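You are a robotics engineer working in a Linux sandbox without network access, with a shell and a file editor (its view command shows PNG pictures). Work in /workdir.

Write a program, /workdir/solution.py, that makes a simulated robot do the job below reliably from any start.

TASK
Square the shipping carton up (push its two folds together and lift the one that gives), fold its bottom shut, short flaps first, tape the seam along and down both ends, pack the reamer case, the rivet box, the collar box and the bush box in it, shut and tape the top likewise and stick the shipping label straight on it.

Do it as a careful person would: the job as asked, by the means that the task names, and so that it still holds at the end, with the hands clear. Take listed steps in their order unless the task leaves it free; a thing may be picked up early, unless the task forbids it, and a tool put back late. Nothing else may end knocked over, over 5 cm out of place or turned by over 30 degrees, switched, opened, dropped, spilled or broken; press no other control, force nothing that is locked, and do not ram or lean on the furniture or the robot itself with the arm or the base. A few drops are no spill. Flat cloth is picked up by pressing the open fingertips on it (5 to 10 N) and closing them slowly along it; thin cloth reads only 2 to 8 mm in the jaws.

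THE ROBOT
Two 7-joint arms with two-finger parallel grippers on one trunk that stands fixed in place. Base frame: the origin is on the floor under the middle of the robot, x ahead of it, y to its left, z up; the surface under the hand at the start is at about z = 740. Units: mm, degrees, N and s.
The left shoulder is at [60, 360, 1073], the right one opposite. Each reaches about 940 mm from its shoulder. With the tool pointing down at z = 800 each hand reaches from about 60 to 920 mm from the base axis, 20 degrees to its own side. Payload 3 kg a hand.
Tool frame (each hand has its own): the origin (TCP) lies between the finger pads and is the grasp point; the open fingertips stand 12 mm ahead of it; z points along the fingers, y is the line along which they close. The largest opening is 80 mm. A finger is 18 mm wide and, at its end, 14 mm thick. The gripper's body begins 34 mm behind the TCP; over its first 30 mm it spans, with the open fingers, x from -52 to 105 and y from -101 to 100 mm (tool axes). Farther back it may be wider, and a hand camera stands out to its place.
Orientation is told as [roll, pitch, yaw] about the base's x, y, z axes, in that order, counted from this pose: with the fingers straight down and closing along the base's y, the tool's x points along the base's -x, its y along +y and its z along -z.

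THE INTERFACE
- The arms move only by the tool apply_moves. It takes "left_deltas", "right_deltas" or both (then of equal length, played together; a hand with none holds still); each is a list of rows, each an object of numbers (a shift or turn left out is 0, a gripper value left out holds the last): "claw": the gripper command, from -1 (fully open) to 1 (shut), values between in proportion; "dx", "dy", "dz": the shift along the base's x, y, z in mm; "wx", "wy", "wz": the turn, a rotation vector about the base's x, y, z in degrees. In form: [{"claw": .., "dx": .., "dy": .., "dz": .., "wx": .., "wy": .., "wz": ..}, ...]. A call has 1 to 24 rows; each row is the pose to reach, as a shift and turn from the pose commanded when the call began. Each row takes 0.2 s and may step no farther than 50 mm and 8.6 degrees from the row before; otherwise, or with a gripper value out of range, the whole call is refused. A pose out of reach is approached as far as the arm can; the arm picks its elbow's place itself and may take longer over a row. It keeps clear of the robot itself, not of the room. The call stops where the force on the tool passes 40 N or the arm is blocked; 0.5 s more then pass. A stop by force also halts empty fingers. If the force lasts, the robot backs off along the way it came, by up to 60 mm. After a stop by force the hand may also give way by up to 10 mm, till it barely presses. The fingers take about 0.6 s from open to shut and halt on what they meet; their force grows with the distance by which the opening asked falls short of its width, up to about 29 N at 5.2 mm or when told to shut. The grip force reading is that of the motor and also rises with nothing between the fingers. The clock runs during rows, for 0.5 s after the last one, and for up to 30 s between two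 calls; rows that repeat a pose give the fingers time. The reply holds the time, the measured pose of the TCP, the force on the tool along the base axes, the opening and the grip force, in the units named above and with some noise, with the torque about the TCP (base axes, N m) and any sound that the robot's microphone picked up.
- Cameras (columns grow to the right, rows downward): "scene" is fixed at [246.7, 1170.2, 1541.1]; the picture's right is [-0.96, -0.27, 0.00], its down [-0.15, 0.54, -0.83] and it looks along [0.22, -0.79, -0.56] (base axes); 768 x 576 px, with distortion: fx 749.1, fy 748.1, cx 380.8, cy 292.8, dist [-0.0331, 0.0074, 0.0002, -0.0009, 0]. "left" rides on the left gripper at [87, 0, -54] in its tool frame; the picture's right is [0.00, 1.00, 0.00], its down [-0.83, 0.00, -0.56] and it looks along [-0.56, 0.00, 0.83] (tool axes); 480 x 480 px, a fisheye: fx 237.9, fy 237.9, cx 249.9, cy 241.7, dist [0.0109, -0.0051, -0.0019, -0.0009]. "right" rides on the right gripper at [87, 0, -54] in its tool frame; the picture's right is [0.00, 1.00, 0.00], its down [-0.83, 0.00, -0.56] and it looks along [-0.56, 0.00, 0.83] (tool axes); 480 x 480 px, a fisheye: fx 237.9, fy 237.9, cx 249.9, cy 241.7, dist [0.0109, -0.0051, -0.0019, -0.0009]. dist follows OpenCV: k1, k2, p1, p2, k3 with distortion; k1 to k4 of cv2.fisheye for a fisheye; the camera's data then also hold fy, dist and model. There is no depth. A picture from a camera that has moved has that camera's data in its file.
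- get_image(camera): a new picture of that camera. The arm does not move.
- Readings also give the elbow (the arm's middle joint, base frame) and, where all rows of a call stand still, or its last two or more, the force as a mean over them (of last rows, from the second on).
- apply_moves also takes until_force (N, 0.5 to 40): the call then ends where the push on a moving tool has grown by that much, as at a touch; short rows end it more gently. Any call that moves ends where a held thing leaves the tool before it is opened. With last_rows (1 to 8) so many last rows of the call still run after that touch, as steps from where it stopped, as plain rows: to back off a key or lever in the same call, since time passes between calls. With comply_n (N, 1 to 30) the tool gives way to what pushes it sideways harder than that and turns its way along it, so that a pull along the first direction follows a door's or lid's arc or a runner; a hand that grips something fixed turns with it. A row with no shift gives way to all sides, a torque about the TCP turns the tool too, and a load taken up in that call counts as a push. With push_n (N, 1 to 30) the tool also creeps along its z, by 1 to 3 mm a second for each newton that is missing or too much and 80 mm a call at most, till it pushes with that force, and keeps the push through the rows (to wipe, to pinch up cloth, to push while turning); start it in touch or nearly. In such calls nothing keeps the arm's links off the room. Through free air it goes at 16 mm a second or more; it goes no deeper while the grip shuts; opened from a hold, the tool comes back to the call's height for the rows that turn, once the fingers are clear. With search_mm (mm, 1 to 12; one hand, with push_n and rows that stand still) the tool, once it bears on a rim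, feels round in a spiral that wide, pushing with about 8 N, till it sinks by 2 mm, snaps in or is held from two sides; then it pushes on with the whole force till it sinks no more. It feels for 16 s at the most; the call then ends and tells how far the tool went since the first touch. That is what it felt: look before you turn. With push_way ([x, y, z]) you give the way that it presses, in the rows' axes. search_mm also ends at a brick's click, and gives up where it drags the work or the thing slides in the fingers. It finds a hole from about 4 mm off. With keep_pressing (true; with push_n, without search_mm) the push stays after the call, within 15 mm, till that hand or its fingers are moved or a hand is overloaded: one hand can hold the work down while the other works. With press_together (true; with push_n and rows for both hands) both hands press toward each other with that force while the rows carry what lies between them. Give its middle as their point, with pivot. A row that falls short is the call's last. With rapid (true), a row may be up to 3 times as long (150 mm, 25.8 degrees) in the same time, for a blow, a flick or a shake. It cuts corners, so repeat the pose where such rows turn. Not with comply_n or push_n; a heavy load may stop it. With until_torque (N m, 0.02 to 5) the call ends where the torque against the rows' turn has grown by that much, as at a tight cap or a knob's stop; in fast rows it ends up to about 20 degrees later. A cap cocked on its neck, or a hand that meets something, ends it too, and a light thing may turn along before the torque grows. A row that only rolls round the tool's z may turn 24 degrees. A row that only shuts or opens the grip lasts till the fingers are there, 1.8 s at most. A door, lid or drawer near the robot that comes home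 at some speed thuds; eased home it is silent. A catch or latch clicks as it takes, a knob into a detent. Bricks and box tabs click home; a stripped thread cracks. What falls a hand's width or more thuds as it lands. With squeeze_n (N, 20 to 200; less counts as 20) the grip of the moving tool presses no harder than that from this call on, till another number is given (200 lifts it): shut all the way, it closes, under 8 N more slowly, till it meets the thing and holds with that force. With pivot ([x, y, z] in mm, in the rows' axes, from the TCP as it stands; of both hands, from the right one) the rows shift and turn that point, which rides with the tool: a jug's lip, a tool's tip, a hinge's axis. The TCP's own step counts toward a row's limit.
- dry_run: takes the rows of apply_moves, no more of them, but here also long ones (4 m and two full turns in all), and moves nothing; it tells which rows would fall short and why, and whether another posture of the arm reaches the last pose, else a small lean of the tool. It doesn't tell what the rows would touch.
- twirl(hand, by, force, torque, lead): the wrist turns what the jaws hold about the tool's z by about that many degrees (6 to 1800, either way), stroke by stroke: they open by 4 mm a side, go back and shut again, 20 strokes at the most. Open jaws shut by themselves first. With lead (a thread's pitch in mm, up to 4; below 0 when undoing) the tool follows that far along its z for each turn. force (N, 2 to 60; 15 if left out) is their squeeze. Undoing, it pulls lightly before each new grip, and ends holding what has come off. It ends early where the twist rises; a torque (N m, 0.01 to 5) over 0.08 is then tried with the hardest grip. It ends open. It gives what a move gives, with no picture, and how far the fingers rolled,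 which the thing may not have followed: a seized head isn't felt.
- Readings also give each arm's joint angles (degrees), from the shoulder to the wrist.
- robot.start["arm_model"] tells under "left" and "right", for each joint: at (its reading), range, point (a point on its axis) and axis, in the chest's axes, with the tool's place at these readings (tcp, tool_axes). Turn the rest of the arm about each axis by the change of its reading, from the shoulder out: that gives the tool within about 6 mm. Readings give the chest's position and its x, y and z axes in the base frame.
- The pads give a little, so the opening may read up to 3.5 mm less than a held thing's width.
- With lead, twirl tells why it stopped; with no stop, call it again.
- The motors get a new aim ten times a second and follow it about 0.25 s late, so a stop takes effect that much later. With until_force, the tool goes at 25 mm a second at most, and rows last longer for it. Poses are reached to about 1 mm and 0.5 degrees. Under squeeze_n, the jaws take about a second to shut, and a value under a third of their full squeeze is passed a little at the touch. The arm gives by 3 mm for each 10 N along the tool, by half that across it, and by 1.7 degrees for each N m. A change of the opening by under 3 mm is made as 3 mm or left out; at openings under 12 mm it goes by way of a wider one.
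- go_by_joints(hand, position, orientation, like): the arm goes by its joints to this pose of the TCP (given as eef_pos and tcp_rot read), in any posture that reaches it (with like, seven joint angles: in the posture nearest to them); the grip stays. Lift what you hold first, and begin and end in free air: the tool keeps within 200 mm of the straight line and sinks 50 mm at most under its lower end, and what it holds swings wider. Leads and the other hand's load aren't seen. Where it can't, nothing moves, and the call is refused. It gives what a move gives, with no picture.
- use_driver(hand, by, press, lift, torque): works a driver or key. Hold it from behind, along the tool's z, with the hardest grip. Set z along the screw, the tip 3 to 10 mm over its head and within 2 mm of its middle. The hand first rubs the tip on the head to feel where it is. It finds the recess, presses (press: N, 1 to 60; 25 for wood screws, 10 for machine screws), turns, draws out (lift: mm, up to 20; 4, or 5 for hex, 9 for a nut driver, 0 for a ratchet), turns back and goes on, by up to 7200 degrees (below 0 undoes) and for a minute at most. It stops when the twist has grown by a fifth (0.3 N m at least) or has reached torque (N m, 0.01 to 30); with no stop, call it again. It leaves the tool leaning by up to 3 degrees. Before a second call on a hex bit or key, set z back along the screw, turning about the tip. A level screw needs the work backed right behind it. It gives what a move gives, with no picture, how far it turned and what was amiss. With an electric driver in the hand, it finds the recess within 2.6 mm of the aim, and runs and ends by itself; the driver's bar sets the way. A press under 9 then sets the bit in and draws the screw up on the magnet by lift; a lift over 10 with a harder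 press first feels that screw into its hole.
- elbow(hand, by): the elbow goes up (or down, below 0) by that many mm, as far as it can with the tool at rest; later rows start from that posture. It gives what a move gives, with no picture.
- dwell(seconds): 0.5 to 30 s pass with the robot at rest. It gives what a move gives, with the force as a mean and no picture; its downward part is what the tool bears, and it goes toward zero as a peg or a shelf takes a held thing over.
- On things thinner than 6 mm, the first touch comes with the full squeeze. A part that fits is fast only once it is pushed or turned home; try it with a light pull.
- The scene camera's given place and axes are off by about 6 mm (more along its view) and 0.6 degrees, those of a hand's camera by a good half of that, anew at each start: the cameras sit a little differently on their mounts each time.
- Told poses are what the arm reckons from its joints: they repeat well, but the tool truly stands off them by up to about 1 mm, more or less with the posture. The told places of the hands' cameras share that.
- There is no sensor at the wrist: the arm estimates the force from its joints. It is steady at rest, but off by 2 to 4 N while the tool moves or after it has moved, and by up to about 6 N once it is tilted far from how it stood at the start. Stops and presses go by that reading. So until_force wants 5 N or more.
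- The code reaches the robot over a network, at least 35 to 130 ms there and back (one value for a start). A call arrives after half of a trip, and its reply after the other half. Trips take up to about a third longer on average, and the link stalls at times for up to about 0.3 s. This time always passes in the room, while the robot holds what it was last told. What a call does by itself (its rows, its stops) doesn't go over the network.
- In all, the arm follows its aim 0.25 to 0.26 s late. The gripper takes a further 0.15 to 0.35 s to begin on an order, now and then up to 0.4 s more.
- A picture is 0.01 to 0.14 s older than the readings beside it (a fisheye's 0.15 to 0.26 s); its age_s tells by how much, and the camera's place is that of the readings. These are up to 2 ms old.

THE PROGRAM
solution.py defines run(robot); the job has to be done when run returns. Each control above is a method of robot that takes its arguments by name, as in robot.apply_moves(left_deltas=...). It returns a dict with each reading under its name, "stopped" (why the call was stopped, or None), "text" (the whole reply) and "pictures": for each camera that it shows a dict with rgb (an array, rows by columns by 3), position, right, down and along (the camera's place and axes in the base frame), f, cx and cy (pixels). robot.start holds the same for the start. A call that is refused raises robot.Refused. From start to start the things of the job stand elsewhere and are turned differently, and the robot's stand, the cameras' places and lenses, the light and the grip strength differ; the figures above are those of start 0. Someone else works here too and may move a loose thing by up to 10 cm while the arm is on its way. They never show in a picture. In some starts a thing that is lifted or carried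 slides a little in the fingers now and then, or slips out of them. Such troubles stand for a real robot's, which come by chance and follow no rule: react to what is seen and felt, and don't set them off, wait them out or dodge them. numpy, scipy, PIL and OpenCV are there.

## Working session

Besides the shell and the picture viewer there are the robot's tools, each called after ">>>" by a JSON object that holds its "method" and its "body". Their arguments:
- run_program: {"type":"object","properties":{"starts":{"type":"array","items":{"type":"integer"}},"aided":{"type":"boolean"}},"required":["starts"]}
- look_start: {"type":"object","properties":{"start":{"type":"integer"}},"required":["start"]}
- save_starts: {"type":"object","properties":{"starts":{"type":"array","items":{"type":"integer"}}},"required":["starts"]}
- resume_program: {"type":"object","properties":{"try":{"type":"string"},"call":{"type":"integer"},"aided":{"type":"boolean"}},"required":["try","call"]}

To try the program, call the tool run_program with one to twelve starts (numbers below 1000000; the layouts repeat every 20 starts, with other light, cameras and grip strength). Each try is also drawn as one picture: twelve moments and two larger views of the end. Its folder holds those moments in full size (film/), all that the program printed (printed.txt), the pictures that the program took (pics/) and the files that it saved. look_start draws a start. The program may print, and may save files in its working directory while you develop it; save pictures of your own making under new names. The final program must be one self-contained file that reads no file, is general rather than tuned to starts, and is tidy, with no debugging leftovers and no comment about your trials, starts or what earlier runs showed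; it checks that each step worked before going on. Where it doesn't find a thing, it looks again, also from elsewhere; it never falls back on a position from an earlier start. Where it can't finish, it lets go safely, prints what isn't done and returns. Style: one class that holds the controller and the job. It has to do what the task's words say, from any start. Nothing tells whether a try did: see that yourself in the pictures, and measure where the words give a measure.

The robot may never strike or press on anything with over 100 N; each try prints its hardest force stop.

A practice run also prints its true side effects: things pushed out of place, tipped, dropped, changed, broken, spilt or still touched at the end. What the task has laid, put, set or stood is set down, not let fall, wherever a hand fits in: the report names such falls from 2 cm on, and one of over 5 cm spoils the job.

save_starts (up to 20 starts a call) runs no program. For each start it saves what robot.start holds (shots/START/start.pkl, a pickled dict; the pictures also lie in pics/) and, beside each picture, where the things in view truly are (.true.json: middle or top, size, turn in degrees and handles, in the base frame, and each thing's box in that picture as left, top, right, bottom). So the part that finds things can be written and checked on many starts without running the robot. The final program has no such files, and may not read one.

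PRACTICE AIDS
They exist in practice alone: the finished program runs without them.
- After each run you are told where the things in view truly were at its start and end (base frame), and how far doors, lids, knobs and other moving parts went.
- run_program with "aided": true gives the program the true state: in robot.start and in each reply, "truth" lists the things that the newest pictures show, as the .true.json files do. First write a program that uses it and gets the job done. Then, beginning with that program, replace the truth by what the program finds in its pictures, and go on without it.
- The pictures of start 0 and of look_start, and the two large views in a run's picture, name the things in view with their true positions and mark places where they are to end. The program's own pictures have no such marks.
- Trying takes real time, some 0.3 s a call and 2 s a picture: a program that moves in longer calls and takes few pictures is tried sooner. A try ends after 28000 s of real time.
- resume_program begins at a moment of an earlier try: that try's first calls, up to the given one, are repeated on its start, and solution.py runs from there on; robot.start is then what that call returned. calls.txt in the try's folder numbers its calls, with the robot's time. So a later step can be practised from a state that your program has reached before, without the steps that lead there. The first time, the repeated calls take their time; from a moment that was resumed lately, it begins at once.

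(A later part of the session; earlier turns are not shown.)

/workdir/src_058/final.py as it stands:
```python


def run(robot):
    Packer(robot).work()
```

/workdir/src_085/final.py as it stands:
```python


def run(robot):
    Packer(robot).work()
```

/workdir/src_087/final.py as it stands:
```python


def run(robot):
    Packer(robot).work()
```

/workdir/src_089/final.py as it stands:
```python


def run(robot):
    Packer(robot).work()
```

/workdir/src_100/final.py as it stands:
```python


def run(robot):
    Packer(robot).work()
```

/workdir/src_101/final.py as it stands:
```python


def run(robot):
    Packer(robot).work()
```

```bash
cd /workdir/src; cat p[1-4]*.py final.py > ../solution.py; cd ..; python3 -m py_compile solution.py; python3 -m pyflakes solution.py 2>&1 | head; awk 'length>120{print FILENAME": "FNR" long"}' solution.py; grep -nE "open\(|pickle|truth|on purpose|log\(" solution.py; diff final_101.py solution.py; cp solution.py final_105.py
```

```text
python3.13: No module named pyflakes
214:    red, green, blue = np.log(picture["rgb"].astype(np.float32) + 4).transpose(2, 0, 1)
74c74
<     """Tool that leans outward, camera on that side, with its fingertips' inner edge at tip."""
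---
>     """Tool that leans outward, camera on that side, with its fingertips' lower edge at tip."""
839c839
<         """Pose and size of a box, which lies flat unless it has tumbled on to a side or an end, and the fit."""
---
>         """Pose and size of a box, and the fit. Once tumbled it may lie on a side or, if short, on an end."""
843c843,844
<         for order in ((0, 1, 2), (0, 2, 1), (1, 2, 0))[:3 if name in self.tumbled else 1]:
---
>         ways_to_lie = 1 if name not in self.tumbled else 2 if BOXES[name][0] > 100 else 3
>         for order in ((0, 1, 2), (0, 2, 1), (1, 2, 0))[:ways_to_lie]:
948,949c949,953
<     def room(self, poses, opening, target, carton=None, overhang=10):
<         """Least room between a hand in some poses, with what overhangs its fingers, and all but its target."""
---
>     def room(self, poses, opening, target, carton=None, overhang=10, flare=58):
>         """Least room between a hand in some poses, with what overhangs its fingers, and all but its target.
> 
>         flare is how far the spread flaps of the carton are taken to stand out.
>         """
955a960
>         solids.append((rectangle(shift(0, self.left_edge, 0), 0, 1200, 30, 500), 40))  # what stands on the next table
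960c965
<             flare = 58 * (self.flaps == SPREAD or not self.foot) * np.interp(z, (48, 95, 115, 125), (0, 1, 1, 0))
---
>             flare = flare * (self.flaps == SPREAD or not self.foot) * np.interp(z, (48, 95, 115, 125), (0, 1, 1, 0))
1079c1084,1087
<         """Poses of a hand that draws a thing by its top to where grasp_room, given the shift, is larger."""
---
>         """Poses of a hand that draws a thing by its top to where grasp_room, given the shift, is larger.
> 
>         To get at what lies under a spread flap, the hand may lift that flap a little from the side.
>         """
1081c1089
<         for angle, distance in itertools.product(range(0, 360, 20), (50, 90, 130)):
---
>         for angle, distance in itertools.product(range(0, 360, 15), (50, 90, 130)):
1083c1091
<             poses = [leaning(way, 32, top + (10 + step) * way) for step in np.linspace(0, distance, 5)]
---
>             poses = [leaning(way, 36, top + (10 + step) * way) for step in np.linspace(0, distance, 5)]
1085c1093,1094
<             room = min(10, self.room(poses + raised(poses, 15) + descent(poses[-1]), 20, name),
---
>             free, firm = (self.room(poses + raised(poses, 20), 20, name, flare=flare) for flare in (58, 0))
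>             room = min(10, firm, max(free, free / 8), self.room(descent(poses[-1]), 20, name),
1095c1104,1105
<         self.one(hand, raised([poses[-1], poses[0]], 40), opening=20, mm=25)
---
>         self.one(hand, raised(poses[-1:], 20), opening=20, mm=25)
>         self.one(hand, raised(poses[:1], 20), mm=12)
1117a1128,1129
>             if self.foot:
>                 self.find_carton(self.flaps)
1554,1555c1566,1571
<         """Swing the gun, held at x, back into its place, or into the open if it has slid far in the fingers."""
<         x = min(x, self.gun_grip()[0])
---
>         """Swing the gun, held at x, back into its place, or into the open if it has slid far in the fingers.
> 
>         If it has slid toward the fingertips it hangs lower, so that the hand keeps higher.
>         """
>         seen, distance = self.gun_grip()
>         x, sag = min(x, seen), np.clip(distance - 45, 0, 35)
1560c1576
<         self.move(right=way[::-1], mm=45, deg=8.4)
---
>         self.move(right=way[-1:] + raised(way[-2::-1], sag), mm=45, deg=8.4)
1671c1687
<         over = self.carton @ tool((*point[:2], 165), -Z, camera) @ turn(Y, pitch)
---
>         above = tool((*point[:2], 165), -Z, camera) @ turn(Y, pitch)
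1674c1690
<             self.travel(left=over, opening=80, hold=1)
---
>             self.travel(left=self.carton @ above, opening=80, hold=1)
1686a1703
>         over = self.carton @ above
```

>>> {"method": "run_program", "body": {"starts": [330,331,332,333,334,335,336,337,338,339]}}

```text
start 330: the program ran to its end; ended at 819 s after 368 calls; force stops 0; side effects: none; picture: runs/105_start330/film.png
truly, at the start (base frame, mm): shipping carton middle [547.0, -24.0, 742.0], turned -138.0 degrees; reamer case middle [553.0, 458.0, 752.0], turned -26.0 degrees; shipping carton inside top [517.0, 10.0, 818.0], turned -138.0 degrees; rivet box middle [421.0, 272.0, 758.0], turned 112.0 degrees; collar box middle [565.0, 241.0, 758.0], turned 65.0 degrees; bush box middle [425.0, 373.0, 757.0], turned 178.0 degrees; shipping label middle [730.0, -305.0, 815.0], turned -105.0 degrees; shipping carton back wall middle [436.0, -124.0, 751.0], turned to 178.0 degrees (shut 90.0, open 0.0); shipping carton back bottom flap middle [376.0, -58.0, 751.0], turned to 0.0 degrees (shut 90.0, open 0.0); shipping carton left wall middle [570.0, -3.0, 748.0], turned to 2.0 degrees (shut 90.0, open 0.0); shipping carton front bottom flap middle [488.0, 42.0, 742.0], turned to 0.0 degrees (shut 90.0, open 0.0); shipping carton right wall middle [413.0, -144.0, 744.0], turned to 2.0 degrees (shut 90.0, open 0.0); shipping carton left bottom flap middle [513.0, 60.0, 748.0], turned to 0.0 degrees (shut 90.0, open 0.0); shipping carton back top flap middle [496.0, -190.0, 751.0], turned to 0.0 degrees (shut 90.0, open 0.0); shipping carton right bottom flap middle [357.0, -81.0, 744.0], turned to -0.0 degrees (shut 90.0, open 0.0); shipping carton front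 top flap middle [607.0, -90.0, 742.0], turned to 0.0 degrees (shut 90.0, open 0.0)
truly, at the end (base frame, mm): shipping carton middle [554.0, 120.0, 792.0], turned -1.0 degrees; shipping label middle [561.0, 79.0, 845.0], turned -90.0 degrees; red tape gun middle [502.0, -391.0, 769.0], turned 1.0 degrees; shipping carton front top flap middle [553.0, 82.0, 843.0], turned to 90.2 degrees (shut 90.0, open 0.0); shipping carton back top flap middle [557.0, 4.0, 843.0], turned to 89.9 degrees (shut 90.0, open 0.0); shipping carton back wall middle [556.0, -34.0, 792.0], turned to 91.9 degrees (shut 90.0, open 0.0); label feeder middle [755.0, -311.0, 777.0], turned -105.0 degrees; shipping carton left top flap middle [486.0, 45.0, 839.0], turned to 89.9 degrees (shut 90.0, open 0.0); shipping carton right top flap middle [624.0, 41.0, 839.0], turned to 89.9 degrees (shut 90.0, open 0.0); shipping carton left wall middle [448.0, 45.0, 792.0], turned to 88.1 degrees (shut 90.0, open 0.0)
truly, parts that move: shipping carton back wall turns from 90 (shut) to 0 (open) degrees: 178 at the start, 45.7 to 178 on the way, 91.9 at the end; shipping carton back bottom flap turns from 90 (shut) to 0 (open) degrees: 0 at the start, -90.3 to 90.2 on the way, 90 at the end; shipping carton left wall turns from 90 (shut) to 0 (open) degrees: 2 at the start, 2 to 134.3 on the way, 88.1 at the end; shipping carton front bottom flap turns from 90 (shut) to 0 (open) degrees: 0 at the start, -89.7 to 90.2 on the way, 90 at the end; shipping carton right wall turns from 90 (shut) to 0 (open) degrees: 2 at the start, 2 to 134.3 on the way, 88.1 at the end; shipping carton left bottom flap turns from 90 (shut) to 0 (open) degrees: 0 at the start, 0 to 102.8 on the way, 89.7 at the end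; shipping carton back top flap turns from 90 (shut) to 0 (open) degrees: 0 at the start, -88.5 to 90.3 on the way, 89.9 at the end; shipping carton right bottom flap turns from 90 (shut) to 0 (open) degrees: -0 at the start, -0 to 102.5 on the way, 89.7 at the end
The carton is packed, taped and labelled.

start 331: the program ran to its end; ended at 872 s after 392 calls; force stops 0; side effects: none; picture: runs/105_start331/film.png
truly, at the start (base frame, mm): shipping carton middle [616.0, -34.0, 742.0], turned -63.0 degrees; reamer case middle [616.0, 282.0, 752.0], turned -1.0 degrees; shipping carton inside top [577.0, -54.0, 818.0], turned -63.0 degrees; rivet box middle [434.0, 351.0, 758.0], turned -25.0 degrees; collar box middle [737.0, 242.0, 758.0], turned 79.0 degrees; bush box middle [646.0, 155.0, 757.0], turned -19.0 degrees; shipping label middle [801.0, -379.0, 815.0], turned -80.0 degrees; shipping carton left wall middle [603.0, -7.0, 748.0], turned to 2.0 degrees (shut 90.0, open 0.0); shipping carton back bottom flap middle [606.0, -207.0, 751.0], turned to 0.0 degrees (shut 90.0, open 0.0); shipping carton front bottom flap middle [537.0, -74.0, 742.0], turned to 0.0 degrees (shut 90.0, open 0.0); shipping carton left bottom flap middle [527.0, -46.0, 748.0], turned to 0.0 degrees (shut 90.0, open 0.0); shipping carton left top flap middle [678.0, 32.0, 748.0], turned to 0.0 degrees (shut 90.0, open 0.0); shipping carton right bottom flap middle [623.0, -232.0, 744.0], turned to -0.0 degrees (shut 90.0, open 0.0); shipping carton back wall middle [685.0, -167.0, 751.0], turned to 178.0 degrees (shut 90.0, open 0.0); shipping carton front top flap middle [695.0, 7.0, 742.0], turned to 0.0 degrees (shut 90.0, open 0.0); shipping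 carton right wall middle [699.0, -194.0, 744.0], turned to 2.0 degrees (shut 90.0, open 0.0)
truly, at the end (base frame, mm): shipping carton middle [560.0, 78.0, 792.0], turned 0.0 degrees; shipping label middle [561.0, 39.0, 845.0], turned -89.0 degrees; red tape gun middle [551.0, -507.0, 769.0], turned -12.0 degrees; shipping carton front top flap middle [560.0, 40.0, 843.0], turned to 90.0 degrees (shut 90.0, open 0.0); shipping carton back top flap middle [562.0, -38.0, 843.0], turned to 89.7 degrees (shut 90.0, open 0.0); shipping carton back wall middle [562.0, -76.0, 792.0], turned to 90.5 degrees (shut 90.0, open 0.0); shipping carton left top flap middle [492.0, 1.0, 839.0], turned to 89.7 degrees (shut 90.0, open 0.0); green tray middle [492.0, 603.0, 757.0], turned -90.0 degrees; shipping carton right top flap middle [630.0, 1.0, 839.0], turned to 89.7 degrees (shut 90.0, open 0.0); shipping carton left wall middle [454.0, 0.0, 792.0], turned to 89.5 degrees (shut 90.0, open 0.0)
truly, parts that move: shipping carton left wall turns from 90 (shut) to 0 (open) degrees: 2 at the start, 2 to 135 on the way, 89.5 at the end; shipping carton back bottom flap turns from 90 (shut) to 0 (open) degrees: 0 at the start, -90.4 to 90.1 on the way, 90 at the end; shipping carton front bottom flap turns from 90 (shut) to 0 (open) degrees: 0 at the start, -90.5 to 90.2 on the way, 90 at the end; shipping carton left bottom flap turns from 90 (shut) to 0 (open) degrees: 0 at the start, 0 to 102.9 on the way, 89.7 at the end; shipping carton left top flap turns from 90 (shut) to 0 (open) degrees: 0 at the start, 0 to 101.5 on the way, 89.7 at the end; shipping carton right bottom flap turns from 90 (shut) to 0 (open) degrees: -0 at the start, -0.1 to 103.9 on the way,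 89.7 at the end; shipping carton back wall turns from 90 (shut) to 0 (open) degrees: 178 at the start, 45 to 178 on the way, 90.5 at the end; shipping carton front top flap turns from 90 (shut) to 0 (open) degrees: 0 at the start, -89.7 to 90.1 on the way, 90 at the end
Trouble: the fingers missed the bush box
The carton is packed, taped and labelled.

start 332: the program ran to its end; ended at 196 s after 124 calls; force stops 0; side effects: none; picture: runs/105_start332/film.png
truly, at the start (base frame, mm): shipping carton middle [587.0, -151.0, 742.0], turned -110.0 degrees; reamer case middle [460.0, 307.0, 752.0], turned 17.0 degrees; shipping carton inside top [545.0, -136.0, 818.0], turned -110.0 degrees; rivet box middle [497.0, 197.0, 758.0], turned -6.0 degrees; collar box middle [673.0, 75.0, 758.0], turned 141.0 degrees; bush box middle [352.0, -13.0, 757.0], turned 5.0 degrees; shipping label middle [737.0, -414.0, 815.0], turned -69.0 degrees; shipping carton back top flap middle [620.0, -322.0, 751.0], turned to 0.0 degrees (shut 90.0, open 0.0); shipping carton back wall middle [536.0, -292.0, 751.0], turned to 178.0 degrees (shut 90.0, open 0.0); label feeder middle [761.0, -404.0, 777.0], turned -69.0 degrees; red tape gun middle [505.0, -504.0, 769.0], turned -1.0 degrees; shipping carton left bottom flap middle [517.0, -94.0, 748.0], turned to 0.0 degrees (shut 90.0, open 0.0); shipping carton back bottom flap middle [453.0, -262.0, 751.0], turned to 0.0 degrees (shut 90.0, open 0.0); shipping carton front top flap middle [670.0, -180.0, 742.0], turned to 0.0 degrees (shut 90.0, open 0.0); shipping carton left wall middle [597.0, -122.0, 748.0], turned to 2.0 degrees (shut 90.0, open 0.0); shipping carton left top flap middle [677.0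, -151.0, 748.0], turned to 0.0 degrees (shut 90.0, open 0.0)
truly, at the end (base frame, mm): shipping carton middle [587.0, -151.0, 742.0], turned -110.0 degrees; reamer case middle [460.0, 307.0, 752.0], turned 17.0 degrees; shipping carton inside top [545.0, -136.0, 818.0], turned -110.0 degrees; rivet box middle [619.0, 356.0, 758.0], turned 1.0 degrees; collar box middle [739.0, 355.0, 758.0], turned -180.0 degrees; bush box middle [352.0, -13.0, 757.0], turned 5.0 degrees; shipping label middle [737.0, -414.0, 815.0], turned -69.0 degrees; shipping carton back wall middle [536.0, -292.0, 751.0], turned to 178.0 degrees (shut 90.0, open 0.0); shipping carton back bottom flap middle [453.0, -262.0, 751.0], turned to 0.0 degrees (shut 90.0, open 0.0); red tape gun middle [505.0, -504.0, 769.0], turned -1.0 degrees; shipping carton back top flap middle [620.0, -322.0, 751.0], turned to 0.0 degrees (shut 90.0, open 0.0); green tray middle [442.0, 553.0, 757.0], turned -90.0 degrees; shipping carton front bottom flap middle [503.0, -121.0, 742.0], turned to 0.0 degrees (shut 90.0, open 0.0); shipping carton left wall middle [597.0, -122.0, 748.0], turned to 2.0 degrees (shut 90.0, open 0.0); shipping carton left bottom flap middle [517.0, -94.0, 748.0], turned to 0.0 degrees (shut 90.0, open 0.0); shipping carton front top flap middle [670.0, -180.0, 742.0], turned to 0.0 degrees (shut 90.0, open 0.0)
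truly, parts that move: shipping carton back top flap turns from 90 (shut) to 0 (open) degrees: 0 at the start, 0 to 0 on the way, 0 at the end; shipping carton back wall turns from 90 (shut) to 0 (open) degrees: 178 at the start, 178 to 178 on the way, 178 at the end; shipping carton left bottom flap turns from 90 (shut) to 0 (open) degrees: 0 at the start, 0 to 0 on the way, 0 at the end; shipping carton back bottom flap turns from 90 (shut) to 0 (open) degrees: 0 at the start, 0 to 0 on the way, 0 at the end; shipping carton front top flap turns from 90 (shut) to 0 (open) degrees: 0 at the start, 0 to 0 on the way, 0 at the end; shipping carton left wall turns from 90 (shut) to 0 (open) degrees: 2 at the start, 2 to 2 on the way, 2 at the end; shipping carton left top flap turns from 90 (shut) to 0 (open) degrees: 0 at the start, 0 to 0 on the way, 0 at the end; shipping carton front bottom flap turns from 90 (shut) to 0 (open) degrees: 0 at the start, 0 to 0 on the way, 0 at the end
Trouble: there is no room to get at the bush box
Trouble: there is no room to get at the bush box
Trouble: there is no room to get at the bush box
Trouble: there is no room to get at the bush box
Trouble: there is no room to get at the bush box
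Trouble: there is no room to get at the bush box
Not done: square the carton up; fold the bottom shut; tape the bottom; turn the carton over; pack the bush box; pack the collar box; pack the reamer case; pack the rivet box; shut the top; tape the top; stick the label on

start 333: the program ran to its end; ended at 886 s after 397 calls; force stops 0; side effects: none; picture: runs/105_start333/film.png
truly, at the start (base frame, mm): shipping carton middle [522.0, 33.0, 742.0], turned -101.0 degrees; reamer case middle [537.0, 205.0, 752.0], turned 18.0 degrees; shipping carton inside top [478.0, 41.0, 818.0], turned -101.0 degrees; rivet box middle [309.0, 338.0, 758.0], turned -95.0 degrees; collar box middle [494.0, 333.0, 758.0], turned 39.0 degrees; bush box middle [392.0, 192.0, 757.0], turned 166.0 degrees; shipping label middle [685.0, -335.0, 815.0], turned -115.0 degrees; shipping carton back top flap middle [581.0, -131.0, 751.0], turned to 0.0 degrees (shut 90.0, open 0.0); shipping carton back wall middle [494.0, -115.0, 751.0], turned to 178.0 degrees (shut 90.0, open 0.0); shipping carton right top flap middle [571.0, -160.0, 744.0], turned to -0.0 degrees (shut 90.0, open 0.0); shipping carton right wall middle [488.0, -144.0, 744.0], turned to 2.0 degrees (shut 90.0, open 0.0); leaflet middle [777.0, 2.0, 873.0], turned -94.0 degrees; shipping carton front top flap middle [609.0, 16.0, 742.0], turned to 0.0 degrees (shut 90.0, open 0.0); shipping carton back bottom flap middle [406.0, -98.0, 751.0], turned to 0.0 degrees (shut 90.0, open 0.0); shipping carton left top flap middle [611.0, 46.0, 748.0], turned to 0.0 degrees (shut 90.0, open 0.0); shipping carton right bottom flap middle [405.0, -128.0, 744.0], turned to -0.0 degrees (shut 90.0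, open 0.0)
truly, at the end (base frame, mm): shipping carton middle [503.0, 133.0, 792.0], turned -1.0 degrees; shipping label middle [506.0, 93.0, 845.0], turned -90.0 degrees; red tape gun middle [410.0, -357.0, 769.0], turned 8.0 degrees; shipping carton front top flap middle [503.0, 95.0, 843.0], turned to 90.1 degrees (shut 90.0, open 0.0); label feeder middle [709.0, -346.0, 777.0], turned -115.0 degrees; shipping carton back top flap middle [508.0, 17.0, 843.0], turned to 89.7 degrees (shut 90.0, open 0.0); shipping carton back wall middle [507.0, -21.0, 792.0], turned to 92.4 degrees (shut 90.0, open 0.0); shipping carton left top flap middle [437.0, 58.0, 839.0], turned to 89.7 degrees (shut 90.0, open 0.0); red tray middle [547.0, 650.0, 757.0], turned -90.0 degrees; shipping carton right top flap middle [574.0, 54.0, 839.0], turned to 89.7 degrees (shut 90.0, open 0.0); green tray middle [342.0, 653.0, 757.0], turned -90.0 degrees; shipping carton left wall middle [398.0, 57.0, 792.0], turned to 87.6 degrees (shut 90.0, open 0.0)
truly, parts that move: shipping carton back top flap turns from 90 (shut) to 0 (open) degrees: 0 at the start, -89.3 to 90.2 on the way, 89.7 at the end; shipping carton back wall turns from 90 (shut) to 0 (open) degrees: 178 at the start, 45.3 to 178 on the way, 92.4 at the end; shipping carton right top flap turns from 90 (shut) to 0 (open) degrees: -0 at the start, -0.2 to 97.7 on the way, 89.7 at the end; shipping carton right wall turns from 90 (shut) to 0 (open) degrees: 2 at the start, 2 to 134.7 on the way, 87.6 at the end; shipping carton front top flap turns from 90 (shut) to 0 (open) degrees: 0 at the start, -88.8 to 90.2 on the way, 90.1 at the end; shipping carton back bottom flap turns from 90 (shut) to 0 (open) degrees: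 0 at the start, -90.2 to 90.3 on the way, 90 at the end; shipping carton left top flap turns from 90 (shut) to 0 (open) degrees: 0 at the start, 0 to 100.3 on the way, 89.7 at the end; shipping carton right bottom flap turns from 90 (shut) to 0 (open) degrees: -0 at the start, -0 to 103.3 on the way, 89.7 at the end
The carton is packed, taped and labelled.

start 334: the program ran to its end; ended at 898 s after 417 calls; force stops 0; side effects: none; picture: runs/105_start334/film.png
truly, at the start (base frame, mm): shipping carton middle [377.0, -59.0, 742.0], turned -89.0 degrees; reamer case middle [457.0, 288.0, 752.0], turned -137.0 degrees; shipping carton inside top [333.0, -60.0, 818.0], turned -89.0 degrees; rivet box middle [578.0, 226.0, 758.0], turned -101.0 degrees; collar box middle [308.0, 158.0, 758.0], turned -179.0 degrees; bush box middle [329.0, 259.0, 757.0], turned 126.0 degrees; shipping label middle [651.0, -352.0, 815.0], turned -121.0 degrees; shipping carton back top flap middle [469.0, -207.0, 751.0], turned to 0.0 degrees (shut 90.0, open 0.0); shipping carton back wall middle [380.0, -209.0, 751.0], turned to 178.0 degrees (shut 90.0, open 0.0); shipping carton front top flap middle [466.0, -58.0, 742.0], turned to 0.0 degrees (shut 90.0, open 0.0); label feeder middle [674.0, -366.0, 777.0], turned -121.0 degrees; shipping carton left top flap middle [462.0, -28.0, 748.0], turned to 0.0 degrees (shut 90.0, open 0.0); shipping carton left wall middle [377.0, -29.0, 748.0], turned to 2.0 degrees (shut 90.0, open 0.0); red tape gun middle [412.0, -432.0, 769.0], turned 13.0 degrees; leaflet middle [734.0, 62.0, 873.0], turned -91.0 degrees; shipping carton back bottom flap middle [291.0, -210.0, 751.0], turned to 0.0 degrees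 (shut 90.0, open 0.0)
truly, at the end (base frame, mm): shipping carton middle [475.0, 149.0, 792.0], turned -2.0 degrees; shipping label middle [476.0, 110.0, 845.0], turned -93.0 degrees; red tape gun middle [409.0, -433.0, 769.0], turned 13.0 degrees; label feeder middle [674.0, -366.0, 777.0], turned -121.0 degrees; shipping carton front top flap middle [474.0, 111.0, 843.0], turned to 90.2 degrees (shut 90.0, open 0.0); red tray middle [547.0, 600.0, 757.0], turned -90.0 degrees; shipping carton back top flap middle [476.0, 34.0, 843.0], turned to 89.9 degrees (shut 90.0, open 0.0); shipping carton back wall middle [474.0, -4.0, 792.0], turned to 91.9 degrees (shut 90.0, open 0.0); green tray middle [342.0, 603.0, 757.0], turned -90.0 degrees; shipping carton left top flap middle [406.0, 76.0, 839.0], turned to 89.9 degrees (shut 90.0, open 0.0); shipping carton right top flap middle [543.0, 69.0, 839.0], turned to 89.9 degrees (shut 90.0, open 0.0); shipping carton left wall middle [368.0, 77.0, 792.0], turned to 88.1 degrees (shut 90.0, open 0.0); shipping carton right wall middle [582.0, 68.0, 792.0], turned to 88.1 degrees (shut 90.0, open 0.0)
truly, parts that move: shipping carton back top flap turns from 90 (shut) to 0 (open) degrees: 0 at the start, -89.1 to 90.3 on the way, 89.9 at the end; shipping carton back wall turns from 90 (shut) to 0 (open) degrees: 178 at the start, 45.4 to 178 on the way, 91.9 at the end; shipping carton front top flap turns from 90 (shut) to 0 (open) degrees: 0 at the start, -88.9 to 90.3 on the way, 90.2 at the end; shipping carton left top flap turns from 90 (shut) to 0 (open) degrees: 0 at the start, 0 to 100.7 on the way, 89.9 at the end; shipping carton left wall turns from 90 (shut) to 0 (open) degrees: 2 at the start,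 2 to 134.6 on the way, 88.1 at the end; shipping carton back bottom flap turns from 90 (shut) to 0 (open) degrees: 0 at the start, -90 to 90.3 on the way, 90 at the end; shipping carton left bottom flap turns from 90 (shut) to 0 (open) degrees: 0 at the start, 0 to 103 on the way, 89.7 at the end; shipping carton front bottom flap turns from 90 (shut) to 0 (open) degrees: 0 at the start, -90.2 to 90.3 on the way, 90 at the end
Trouble: the fingers did not close on the reamer case
The carton is packed, taped and labelled.

start 335: the program ran to its end; ended at 857 s after 397 calls; force stops 0; side effects: none; picture: runs/105_start335/film.png
truly, at the start (base frame, mm): shipping carton middle [402.0, 20.0, 742.0], turned -90.0 degrees; reamer case middle [606.0, 31.0, 752.0], turned -27.0 degrees; shipping carton inside top [357.0, 20.0, 818.0], turned -90.0 degrees; rivet box middle [355.0, 185.0, 758.0], turned -12.0 degrees; collar box middle [431.0, 399.0, 758.0], turned -66.0 degrees; bush box middle [553.0, 153.0, 757.0], turned 5.0 degrees; shipping label middle [627.0, -335.0, 815.0], turned -90.0 degrees; label feeder middle [653.0, -335.0, 777.0], turned -90.0 degrees; leaflet middle [781.0, 15.0, 873.0], turned -90.0 degrees; shipping carton back top flap middle [491.0, -130.0, 751.0], turned to 0.0 degrees (shut 90.0, open 0.0); shipping carton back wall middle [402.0, -130.0, 751.0], turned to 178.0 degrees (shut 90.0, open 0.0); shipping carton front top flap middle [491.0, 20.0, 742.0], turned to 0.0 degrees (shut 90.0, open 0.0); shipping carton left top flap middle [487.0, 50.0, 748.0], turned to 0.0 degrees (shut 90.0, open 0.0); red tape gun middle [411.0, -425.0, 769.0], turned 0.0 degrees; shipping carton left wall middle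 [402.0, 50.0, 748.0], turned to 2.0 degrees (shut 90.0, open 0.0); shipping carton back bottom flap middle [313.0, -130.0, 751.0], turned to 0.0 degrees (shut 90.0, open 0.0)
truly, at the end (base frame, mm): shipping carton middle [524.0, 130.0, 792.0], turned -2.0 degrees; shipping label middle [527.0, 90.0, 845.0], turned -90.0 degrees; red tape gun middle [409.0, -422.0, 769.0], turned 1.0 degrees; label feeder middle [653.0, -335.0, 777.0], turned -90.0 degrees; shipping carton front top flap middle [523.0, 92.0, 843.0], turned to 90.0 degrees (shut 90.0, open 0.0); shipping carton back top flap middle [527.0, 15.0, 843.0], turned to 89.6 degrees (shut 90.0, open 0.0); shipping carton back wall middle [526.0, -24.0, 792.0], turned to 92.4 degrees (shut 90.0, open 0.0); shipping carton left top flap middle [457.0, 57.0, 839.0], turned to 89.7 degrees (shut 90.0, open 0.0); red tray middle [547.0, 650.0, 757.0], turned -90.0 degrees; shipping carton right top flap middle [594.0, 50.0, 839.0], turned to 89.7 degrees (shut 90.0, open 0.0); shipping carton left wall middle [418.0, 56.0, 792.0], turned to 87.6 degrees (shut 90.0, open 0.0); shipping carton front bottom flap middle [523.0, 92.0, 742.0], turned to 90.0 degrees (shut 90.0, open 0.0)
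truly, parts that move: shipping carton back top flap turns from 90 (shut) to 0 (open) degrees: 0 at the start, -88.9 to 90.1 on the way, 89.6 at the end; shipping carton back wall turns from 90 (shut) to 0 (open) degrees: 178 at the start, 45.1 to 178 on the way, 92.4 at the end; shipping carton front top flap turns from 90 (shut) to 0 (open) degrees: 0 at the start, -87.6 to 90.1 on the way, 90 at the end; shipping carton left top flap turns from 90 (shut) to 0 (open) degrees: 0 at the start, 0 to 99.4 on the way, 89.7 at the end; shipping carton left wall turns from 90 (shut) to 0 (open) degrees: 2 at the start, 2 to 134.9 on the way, 87.6 at the end; shipping carton back bottom flap turns from 90 (shut) to 0 (open) degrees: 0 at the start, -89.9 to 90.3 on the way, 90 at the end; shipping carton left bottom flap turns from 90 (shut) to 0 (open) degrees: 0 at the start, 0 to 102.6 on the way, 89.7 at the end; shipping carton right wall turns from 90 (shut) to 0 (open) degrees: 2 at the start, 2 to 134.9 on the way, 87.6 at the end
The carton is packed, taped and labelled.

start 336: the program ran to its end; ended at 836 s after 384 calls; force stops 0; side effects: none; picture: runs/105_start336/film.png
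truly, at the start (base frame, mm): shipping carton middle [502.0, -30.0, 742.0], turned -90.0 degrees; reamer case middle [722.0, -3.0, 752.0], turned -104.0 degrees; shipping carton inside top [457.0, -30.0, 818.0], turned -90.0 degrees; rivet box middle [564.0, 312.0, 758.0], turned -18.0 degrees; collar box middle [654.0, 226.0, 758.0], turned -5.0 degrees; bush box middle [416.0, 327.0, 757.0], turned -97.0 degrees; shipping label middle [727.0, -385.0, 815.0], turned -90.0 degrees; shipping carton back top flap middle [591.0, -180.0, 751.0], turned to 0.0 degrees (shut 90.0, open 0.0); shipping carton back wall middle [502.0, -180.0, 751.0], turned to 178.0 degrees (shut 90.0, open 0.0); shipping carton right top flap middle [587.0, -210.0, 744.0], turned to -0.0 degrees (shut 90.0, open 0.0); shipping carton right wall middle [502.0, -210.0, 744.0], turned to 2.0 degrees (shut 90.0, open 0.0); shipping carton back bottom flap middle [413.0, -180.0, 751.0], turned to 0.0 degrees (shut 90.0, open 0.0); shipping carton right bottom flap middle [417.0, -210.0, 744.0], turned to -0.0 degrees (shut 90.0, open 0.0); shipping carton front top flap middle [591.0, -30.0, 742.0], turned to 0.0 degrees (shut 90.0, open 0.0); shipping carton left top flap middle [587.0, 0.0, 748.0], turned to 0.0 degrees (shut 90.0, open 0.0); shipping carton left wall middle [502.0, 0.0, 748.0], turned to 2.0 degrees (shut 90.0, open 0.0)
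truly, at the end (base frame, mm): shipping carton middle [561.0, 81.0, 792.0], turned -2.0 degrees; shipping label middle [564.0, 40.0, 845.0], turned -92.0 degrees; red tape gun middle [510.0, -472.0, 769.0], turned 1.0 degrees; shipping carton front top flap middle [560.0, 43.0, 843.0], turned to 90.0 degrees (shut 90.0, open 0.0); shipping carton back top flap middle [564.0, -35.0, 843.0], turned to 89.7 degrees (shut 90.0, open 0.0); shipping carton back wall middle [563.0, -73.0, 792.0], turned to 92.4 degrees (shut 90.0, open 0.0); label feeder middle [753.0, -385.0, 777.0], turned -90.0 degrees; shipping carton left top flap middle [493.0, 7.0, 839.0], turned to 89.7 degrees (shut 90.0, open 0.0); green tray middle [442.0, 603.0, 757.0], turned -90.0 degrees; shipping carton left wall middle [455.0, 7.0, 792.0], turned to 87.6 degrees (shut 90.0, open 0.0); shipping carton right top flap middle [631.0, 0.0, 839.0], turned to 89.7 degrees (shut 90.0, open 0.0); red tray middle [647.0, 600.0, 757.0], turned -90.0 degrees; shipping carton back bottom flap middle [564.0, -35.0, 742.0], turned to 90.0 degrees (shut 90.0, open 0.0)
truly, parts that move: shipping carton back top flap turns from 90 (shut) to 0 (open) degrees: 0 at the start, -88.6 to 90.1 on the way, 89.7 at the end; shipping carton back wall turns from 90 (shut) to 0 (open) degrees: 178 at the start, 45.1 to 178 on the way, 92.4 at the end; shipping carton right top flap turns from 90 (shut) to 0 (open) degrees: -0 at the start, -1.5 to 97 on the way, 89.7 at the end; shipping carton right wall turns from 90 (shut) to 0 (open) degrees: 2 at the start, 2 to 134.9 on the way, 87.6 at the end; shipping carton back bottom flap turns from 90 (shut) to 0 (open) degrees: 0 at the start, -90.4 to 90.1 on the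 way, 90 at the end; shipping carton right bottom flap turns from 90 (shut) to 0 (open) degrees: -0 at the start, -0 to 103.1 on the way, 89.7 at the end; shipping carton front top flap turns from 90 (shut) to 0 (open) degrees: 0 at the start, -88.8 to 90 on the way, 90 at the end; shipping carton left top flap turns from 90 (shut) to 0 (open) degrees: 0 at the start, 0 to 100.2 on the way, 89.7 at the end
The carton is packed, taped and labelled.

start 337: the program ran to its end; ended at 1045 s after 513 calls; force stops 1, the hardest at 40 N; side effects: none; picture: runs/105_start337/film.png
truly, at the start (base frame, mm): shipping carton middle [488.0, -132.0, 742.0], turned -110.0 degrees; reamer case middle [564.0, 84.0, 752.0], turned -72.0 degrees; shipping carton inside top [446.0, -117.0, 818.0], turned -110.0 degrees; rivet box middle [341.0, 49.0, 758.0], turned 167.0 degrees; collar box middle [389.0, 264.0, 758.0], turned -48.0 degrees; bush box middle [541.0, 223.0, 757.0], turned 17.0 degrees; shipping label middle [672.0, -452.0, 815.0], turned -80.0 degrees; shipping carton back wall middle [438.0, -273.0, 751.0], turned to 178.0 degrees (shut 90.0, open 0.0); shipping carton back top flap middle [522.0, -303.0, 751.0], turned to 0.0 degrees (shut 90.0, open 0.0); shipping carton back bottom flap middle [355.0, -243.0, 751.0], turned to 0.0 degrees (shut 90.0, open 0.0); shipping carton front top flap middle [572.0, -162.0, 742.0], turned to 0.0 degrees (shut 90.0, open 0.0); shipping carton left wall middle [499.0, -103.0, 748.0], turned to 2.0 degrees (shut 90.0, open 0.0); shipping carton left top flap middle [579.0, -132.0, 748.0], turned to 0.0 degrees (shut 90.0, open 0.0); shipping carton front bottom flap middle [405.0, -102.0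, 742.0], turned to 0.0 degrees (shut 90.0, open 0.0); shipping carton left bottom flap middle [418.0, -75.0, 748.0], turned to 0.0 degrees (shut 90.0, open 0.0); red tape gun middle [392.0, -500.0, 769.0], turned 7.0 degrees
truly, at the end (base frame, mm): shipping carton middle [475.0, 145.0, 792.0], turned -2.0 degrees; shipping label middle [477.0, 106.0, 845.0], turned -91.0 degrees; red tray middle [547.0, 550.0, 757.0], turned -90.0 degrees; shipping carton back top flap middle [477.0, 29.0, 843.0], turned to 89.9 degrees (shut 90.0, open 0.0); shipping carton front top flap middle [474.0, 107.0, 843.0], turned to 90.1 degrees (shut 90.0, open 0.0); red tape gun middle [389.0, -500.0, 769.0], turned 8.0 degrees; shipping carton back wall middle [475.0, -9.0, 792.0], turned to 92.3 degrees (shut 90.0, open 0.0); label feeder middle [698.0, -448.0, 777.0], turned -80.0 degrees; shipping carton right top flap middle [544.0, 64.0, 839.0], turned to 89.8 degrees (shut 90.0, open 0.0); shipping carton left top flap middle [407.0, 72.0, 839.0], turned to 89.8 degrees (shut 90.0, open 0.0); leaflet middle [739.0, -42.0, 873.0], turned -92.0 degrees; shipping carton right wall middle [582.0, 64.0, 792.0], turned to 87.7 degrees (shut 90.0, open 0.0); shipping carton left wall middle [368.0, 72.0, 792.0], turned to 87.7 degrees (shut 90.0, open 0.0)
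truly, parts that move: shipping carton back wall turns from 90 (shut) to 0 (open) degrees: 178 at the start, 45.2 to 178 on the way, 92.3 at the end; shipping carton back top flap turns from 90 (shut) to 0 (open) degrees: 0 at the start, -89.4 to 90.3 on the way, 89.9 at the end; shipping carton back bottom flap turns from 90 (shut) to 0 (open) degrees: 0 at the start, -90.4 to 90.3 on the way, 90 at the end; shipping carton front top flap turns from 90 (shut) to 0 (open) degrees: 0 at the start, -88.6 to 90.3 on the way, 90.1 at the end; shipping carton left wall turns from 90 (shut) to 0 (open) degrees: 2 at the start, 2 to 134.8 on the way, 87.7 at the end; shipping carton left top flap turns from 90 (shut) to 0 (open) degrees: 0 at the start, 0 to 101 on the way, 89.8 at the end; shipping carton front bottom flap turns from 90 (shut) to 0 (open) degrees: 0 at the start, -89.4 to 90.3 on the way, 90 at the end; shipping carton left bottom flap turns from 90 (shut) to 0 (open) degrees: 0 at the start, 0 to 103.3 on the way, 89.7 at the end
Trouble: stopped in row 1 (left hand): the force on the tool passed its limit at 40 N (the readings are from after the stop)
Trouble: stopped in row 3 (left hand): the held thing left the tool
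Trouble: the fingers missed the reamer case
Trouble: stopped in row 4 (left hand): the held thing left the tool
Trouble: stopped in row 4 (left hand): the held thing left the tool
The carton is packed, taped and labelled.

start 338: the program ran to its end; ended at 895 s after 396 calls; force stops 0; side effects: none; picture: runs/105_start338/film.png
truly, at the start (base frame, mm): shipping carton middle [414.0, -50.0, 742.0], turned -104.0 degrees; reamer case middle [625.0, -40.0, 752.0], turned -93.0 degrees; shipping carton inside top [371.0, -39.0, 818.0], turned -104.0 degrees; rivet box middle [544.0, 151.0, 758.0], turned -99.0 degrees; collar box middle [365.0, 202.0, 758.0], turned 81.0 degrees; bush box middle [469.0, 248.0, 757.0], turned -94.0 degrees; shipping label middle [646.0, -398.0, 815.0], turned -59.0 degrees; shipping carton back top flap middle [464.0, -217.0, 751.0], turned to 0.0 degrees (shut 90.0, open 0.0); shipping carton right top flap middle [453.0, -245.0, 744.0], turned to -0.0 degrees (shut 90.0, open 0.0); label feeder middle [669.0, -385.0, 777.0], turned -59.0 degrees; leaflet middle [791.0, -69.0, 873.0], turned -89.0 degrees; shipping carton front top flap middle [500.0, -71.0, 742.0], turned to 0.0 degrees (shut 90.0, open 0.0); shipping carton back wall middle [378.0, -195.0, 751.0], turned to 178.0 degrees (shut 90.0, open 0.0); shipping carton left top flap middle [504.0, -41.0, 748.0], turned to 0.0 degrees (shut 90.0, open 0.0); shipping carton right wall middle [371.0, -225.0, 744.0], turned to 2.0 degrees (shut 90.0, open 0.0); shipping carton left wall middle [421.0, -20.0, 748.0], turned to 2.0 degrees (shut 90.0, open 0.0)
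truly, at the end (base frame, mm): shipping carton middle [530.0, 113.0, 792.0], turned -2.0 degrees; shipping label middle [532.0, 71.0, 845.0], turned -90.0 degrees; red tape gun middle [388.0, -452.0, 769.0], turned -3.0 degrees; label feeder middle [669.0, -385.0, 777.0], turned -59.0 degrees; shipping carton front top flap middle [529.0, 75.0, 843.0], turned to 90.0 degrees (shut 90.0, open 0.0); shipping carton back top flap middle [532.0, -3.0, 843.0], turned to 89.6 degrees (shut 90.0, open 0.0); shipping carton back wall middle [531.0, -41.0, 792.0], turned to 92.3 degrees (shut 90.0, open 0.0); red tray middle [547.0, 600.0, 757.0], turned -90.0 degrees; shipping carton left top flap middle [462.0, 40.0, 839.0], turned to 89.7 degrees (shut 90.0, open 0.0); green tray middle [342.0, 603.0, 757.0], turned -90.0 degrees; shipping carton right top flap middle [599.0, 32.0, 839.0], turned to 89.7 degrees (shut 90.0, open 0.0); shipping carton left wall middle [424.0, 40.0, 792.0], turned to 87.7 degrees (shut 90.0, open 0.0)
truly, parts that move: shipping carton back top flap turns from 90 (shut) to 0 (open) degrees: 0 at the start, -88.7 to 90.1 on the way, 89.6 at the end; shipping carton right top flap turns from 90 (shut) to 0 (open) degrees: -0 at the start, -0.7 to 97.1 on the way, 89.7 at the end; shipping carton front top flap turns from 90 (shut) to 0 (open) degrees: 0 at the start, -89.1 to 90.1 on the way, 90 at the end; shipping carton back wall turns from 90 (shut) to 0 (open) degrees: 178 at the start, 45.4 to 178 on the way, 92.3 at the end; shipping carton left top flap turns from 90 (shut) to 0 (open) degrees: 0 at the start, -0.2 to 101 on the way, 89.7 at the end; shipping carton right wall turns from 90 (shut) to 0 (open) degrees: 2 at the start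, 2 to 134.6 on the way, 87.7 at the end; shipping carton left wall turns from 90 (shut) to 0 (open) degrees: 2 at the start, 2 to 134.6 on the way, 87.7 at the end; shipping carton back bottom flap turns from 90 (shut) to 0 (open) degrees: 0 at the start, -89.6 to 90.1 on the way, 90 at the end
The carton is packed, taped and labelled.

start 339: the program ran to its end; ended at 802 s after 355 calls; force stops 0; side effects: none; picture: runs/105_start339/film.png
truly, at the start (base frame, mm): shipping carton middle [424.0, 18.0, 742.0], turned -74.0 degrees; reamer case middle [582.0, 239.0, 752.0], turned -124.0 degrees; shipping carton inside top [381.0, 6.0, 818.0], turned -74.0 degrees; rivet box middle [332.0, 197.0, 758.0], turned -38.0 degrees; collar box middle [526.0, 371.0, 758.0], turned -50.0 degrees; bush box middle [339.0, 395.0, 757.0], turned 139.0 degrees; shipping label middle [698.0, -368.0, 815.0], turned -98.0 degrees; shipping carton back top flap middle [550.0, -102.0, 751.0], turned to 0.0 degrees (shut 90.0, open 0.0); shipping carton back wall middle [464.0, -126.0, 751.0], turned to 178.0 degrees (shut 90.0, open 0.0); shipping carton back bottom flap middle [379.0, -150.0, 751.0], turned to 0.0 degrees (shut 90.0, open 0.0); shipping carton front top flap middle [509.0, 42.0, 742.0], turned to 0.0 degrees (shut 90.0, open 0.0); shipping carton left top flap middle [498.0, 70.0, 748.0], turned to 0.0 degrees (shut 90.0, open 0.0); shipping carton left wall middle [416.0, 47.0, 748.0], turned to 2.0 degrees (shut 90.0, open 0.0); shipping carton front bottom flap middle [338.0, -6.0, 742.0], turned to 0.0 degrees (shut 90.0, open 0.0); leaflet middle [800.0, 27.0, 873.0], turned -98.0 degrees; shipping carton left bottom flap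 middle [334.0, 24.0, 748.0], turned to 0.0 degrees (shut 90.0, open 0.0)
truly, at the end (base frame, mm): shipping carton middle [520.0, 120.0, 792.0], turned -1.0 degrees; shipping label middle [527.0, 80.0, 845.0], turned -91.0 degrees; red tape gun middle [438.0, -398.0, 769.0], turned -4.0 degrees; shipping carton front top flap middle [519.0, 82.0, 843.0], turned to 90.1 degrees (shut 90.0, open 0.0); shipping carton back top flap middle [523.0, 4.0, 843.0], turned to 89.8 degrees (shut 90.0, open 0.0); shipping carton back wall middle [522.0, -34.0, 792.0], turned to 92.4 degrees (shut 90.0, open 0.0); label feeder middle [724.0, -372.0, 777.0], turned -98.0 degrees; shipping carton left top flap middle [453.0, 46.0, 839.0], turned to 89.8 degrees (shut 90.0, open 0.0); shipping carton right top flap middle [590.0, 40.0, 839.0], turned to 89.8 degrees (shut 90.0, open 0.0); green tray middle [392.0, 653.0, 757.0], turned -90.0 degrees; red tray middle [597.0, 650.0, 757.0], turned -90.0 degrees; shipping carton left wall middle [414.0, 45.0, 792.0], turned to 87.6 degrees (shut 90.0, open 0.0)
truly, parts that move: shipping carton back top flap turns from 90 (shut) to 0 (open) degrees: 0 at the start, -89.1 to 90.2 on the way, 89.8 at the end; shipping carton back wall turns from 90 (shut) to 0 (open) degrees: 178 at the start, 45 to 178 on the way, 92.4 at the end; shipping carton back bottom flap turns from 90 (shut) to 0 (open) degrees: 0 at the start, -90 to 90.3 on the way, 90 at the end; shipping carton front top flap turns from 90 (shut) to 0 (open) degrees: 0 at the start, -89.1 to 90.2 on the way, 90.1 at the end; shipping carton left top flap turns from 90 (shut) to 0 (open) degrees: 0 at the start, -0.5 to 100.8 on the way, 89.8 at the end; shipping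 carton left wall turns from 90 (shut) to 0 (open) degrees: 2 at the start, 2 to 135 on the way, 87.6 at the end; shipping carton front bottom flap turns from 90 (shut) to 0 (open) degrees: 0 at the start, -90.1 to 90.3 on the way, 90 at the end; shipping carton left bottom flap turns from 90 (shut) to 0 (open) degrees: 0 at the start, 0 to 102.3 on the way, 89.7 at the end
The carton is packed, taped and labelled.
```

```bash
cd /workdir; diff solution.py final_105.py && echo same; cat runs/105_start332/printed.txt | head -50; cat dev/under2.py; cat dev/off.py
```

```text
same
Trouble: there is no room to get at the bush box
Trouble: there is no room to get at the bush box
Trouble: there is no room to get at the bush box
Trouble: there is no room to get at the bush box
Trouble: there is no room to get at the bush box
Trouble: there is no room to get at the bush box
Not done: square the carton up; fold the bottom shut; tape the bottom; turn the carton over; pack the bush box; pack the collar box; pack the reamer case; pack the rivet box; shut the top; tape the top; stick the label on
from off import *
s=Packer.__new__(Packer); s.boxes={}; s.sizes=dict(BOXES); s.gun=level(392,-500,769,7); s.label=level(672,-452,815,10)
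s.foot=53; s.flaps=SPREAD; s.slant=0
rng=np.random.default_rng(0); bad=0; n=0; t=time.time()
for cx,cy,lx,ne,le in ((473,69,690,250,440),(560,4,800,350,500),(520,45,720,250,540)):
 s.leaflet=level(lx,0,740,0); s.near_edge,s.left_edge=ne,le; s.carton=level(cx,cy,793,-2); s.spot=np.array([cx,cy])
 for name,size in BOXES.items():
  for k in range(14):
    order=((0,1,2),(0,2,1),(0,1,2),(1,2,0))[k%4]
    if order[0]==1 and name=='reamer case': continue
    sz=[size[i] for i in order]; s.sizes[name]=sz; yaw=rng.choice([0,0,90,rng.uniform(-90,90)]); ext=abs(sin(yaw))*sz[0]/2+abs(cos(yaw))*sz[1]/2
    x=rng.uniform(-90,90); g=rng.choice([0,0,10,30]); box=s.carton@level(x,78+ext+g,sz[2]-53,yaw); s.boxes={name:box}; n+=1; log=[]
    for i in range(5):
        if s.best_grasp(name,True).room>=0: log.append('pack'); break
        if s.best_grasp(name,False).room>=0: log.append('aside'); break
        try: step,poses=s.plan_drag('left',name,s.boxes[name][:3,3],s.footprint(name),s.fixtures(),lambda st:s.best_grasp(name,False,st@s.boxes[name]).room)
        except RuntimeError: log.append('FAIL'); break
        s.boxes[name]=step@s.boxes[name]; log.append(step[:2,3].round().tolist())
    if log[-1] not in('pack','aside') or len(log)>2: bad+=1; print(cx,name,sz,'x %.0f gap %d yaw %.0f'%(x,g,yaw),log)
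print(bad,n,(time.time()-t)/n)
import sys,glob,json,pickle,time,os,numpy as np
sys.path.insert(0,'/workdir/dev')
import lay
from PIL import Image
np.set_printoptions(precision=2,suppress=True,linewidth=200)
src=''.join(open(f).read() for f in sorted(glob.glob('/workdir/src/p[1-4]*.py')))
exec(compile(src,'sol','exec'))
def picture(path):
    c=json.load(open(path.replace('.png','.json'))); c['rgb']=np.array(Image.open(path).convert('RGB')); return c
def survey_views(k,mount=None):
    out=[]; wood={}
    for i,f in enumerate(lay.pics(k)):
        h='left' if 'left' in f else 'right'; p=picture(f)
        v=make_view(p,0 if i<2 else 80); v.hand=h; v.rgb=p['rgb']; out.append(v)
        if h not in wood: wood[h]=wood_colour(v)
        v.colours-=wood[h]; v.kinds=classify(v.colours)
        if mount: v.pose=v.told@mount[h]
    return out
def mont(ims,cols,path='/tmp/a.png'):
    ims=[np.dstack([i]*3) if i.ndim==2 else i for i in ims]
    h=max(i.shape[0] for i in ims); w=max(i.shape[1] for i in ims)
    W=np.zeros((h*((len(ims)+cols-1)//cols),w*cols,3),np.uint8)
    for n,i in enumerate(ims): W[n//cols*h:n//cols*h+i.shape[0],n%cols*w:n%cols*w+i.shape[1]]=np.clip(i,0,255)
    Image.fromarray(W).save(path)
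def load(f):
    d=pickle.load(open(f,'rb')); v=make_view(d['picture'],d['opening']); v.pose=v.told@d['mount']; v.colours-=d['wood']; v.kinds=classify(v.colours)
    v.hand=d['hand']; v.rgb=d['picture']['rgb']; v.d=d; v.T={t['name'].replace('shipping carton ',''):t for t in d['truth'] or []}; v.file=f; return v
def loads(run,pat): return [load(f) for f in sorted(glob.glob(f'/workdir/runs/{run}/v_*_{pat}_*.pkl'))]
def tagged(v,im=None):
    im=np.ascontiguousarray(np.clip(v.rgb if im is None else im,0,255).astype(np.uint8)); cv2.putText(im,os.path.basename(v.file)[2:-4],(4,14),0,.5,(255,255,0)); return im
```

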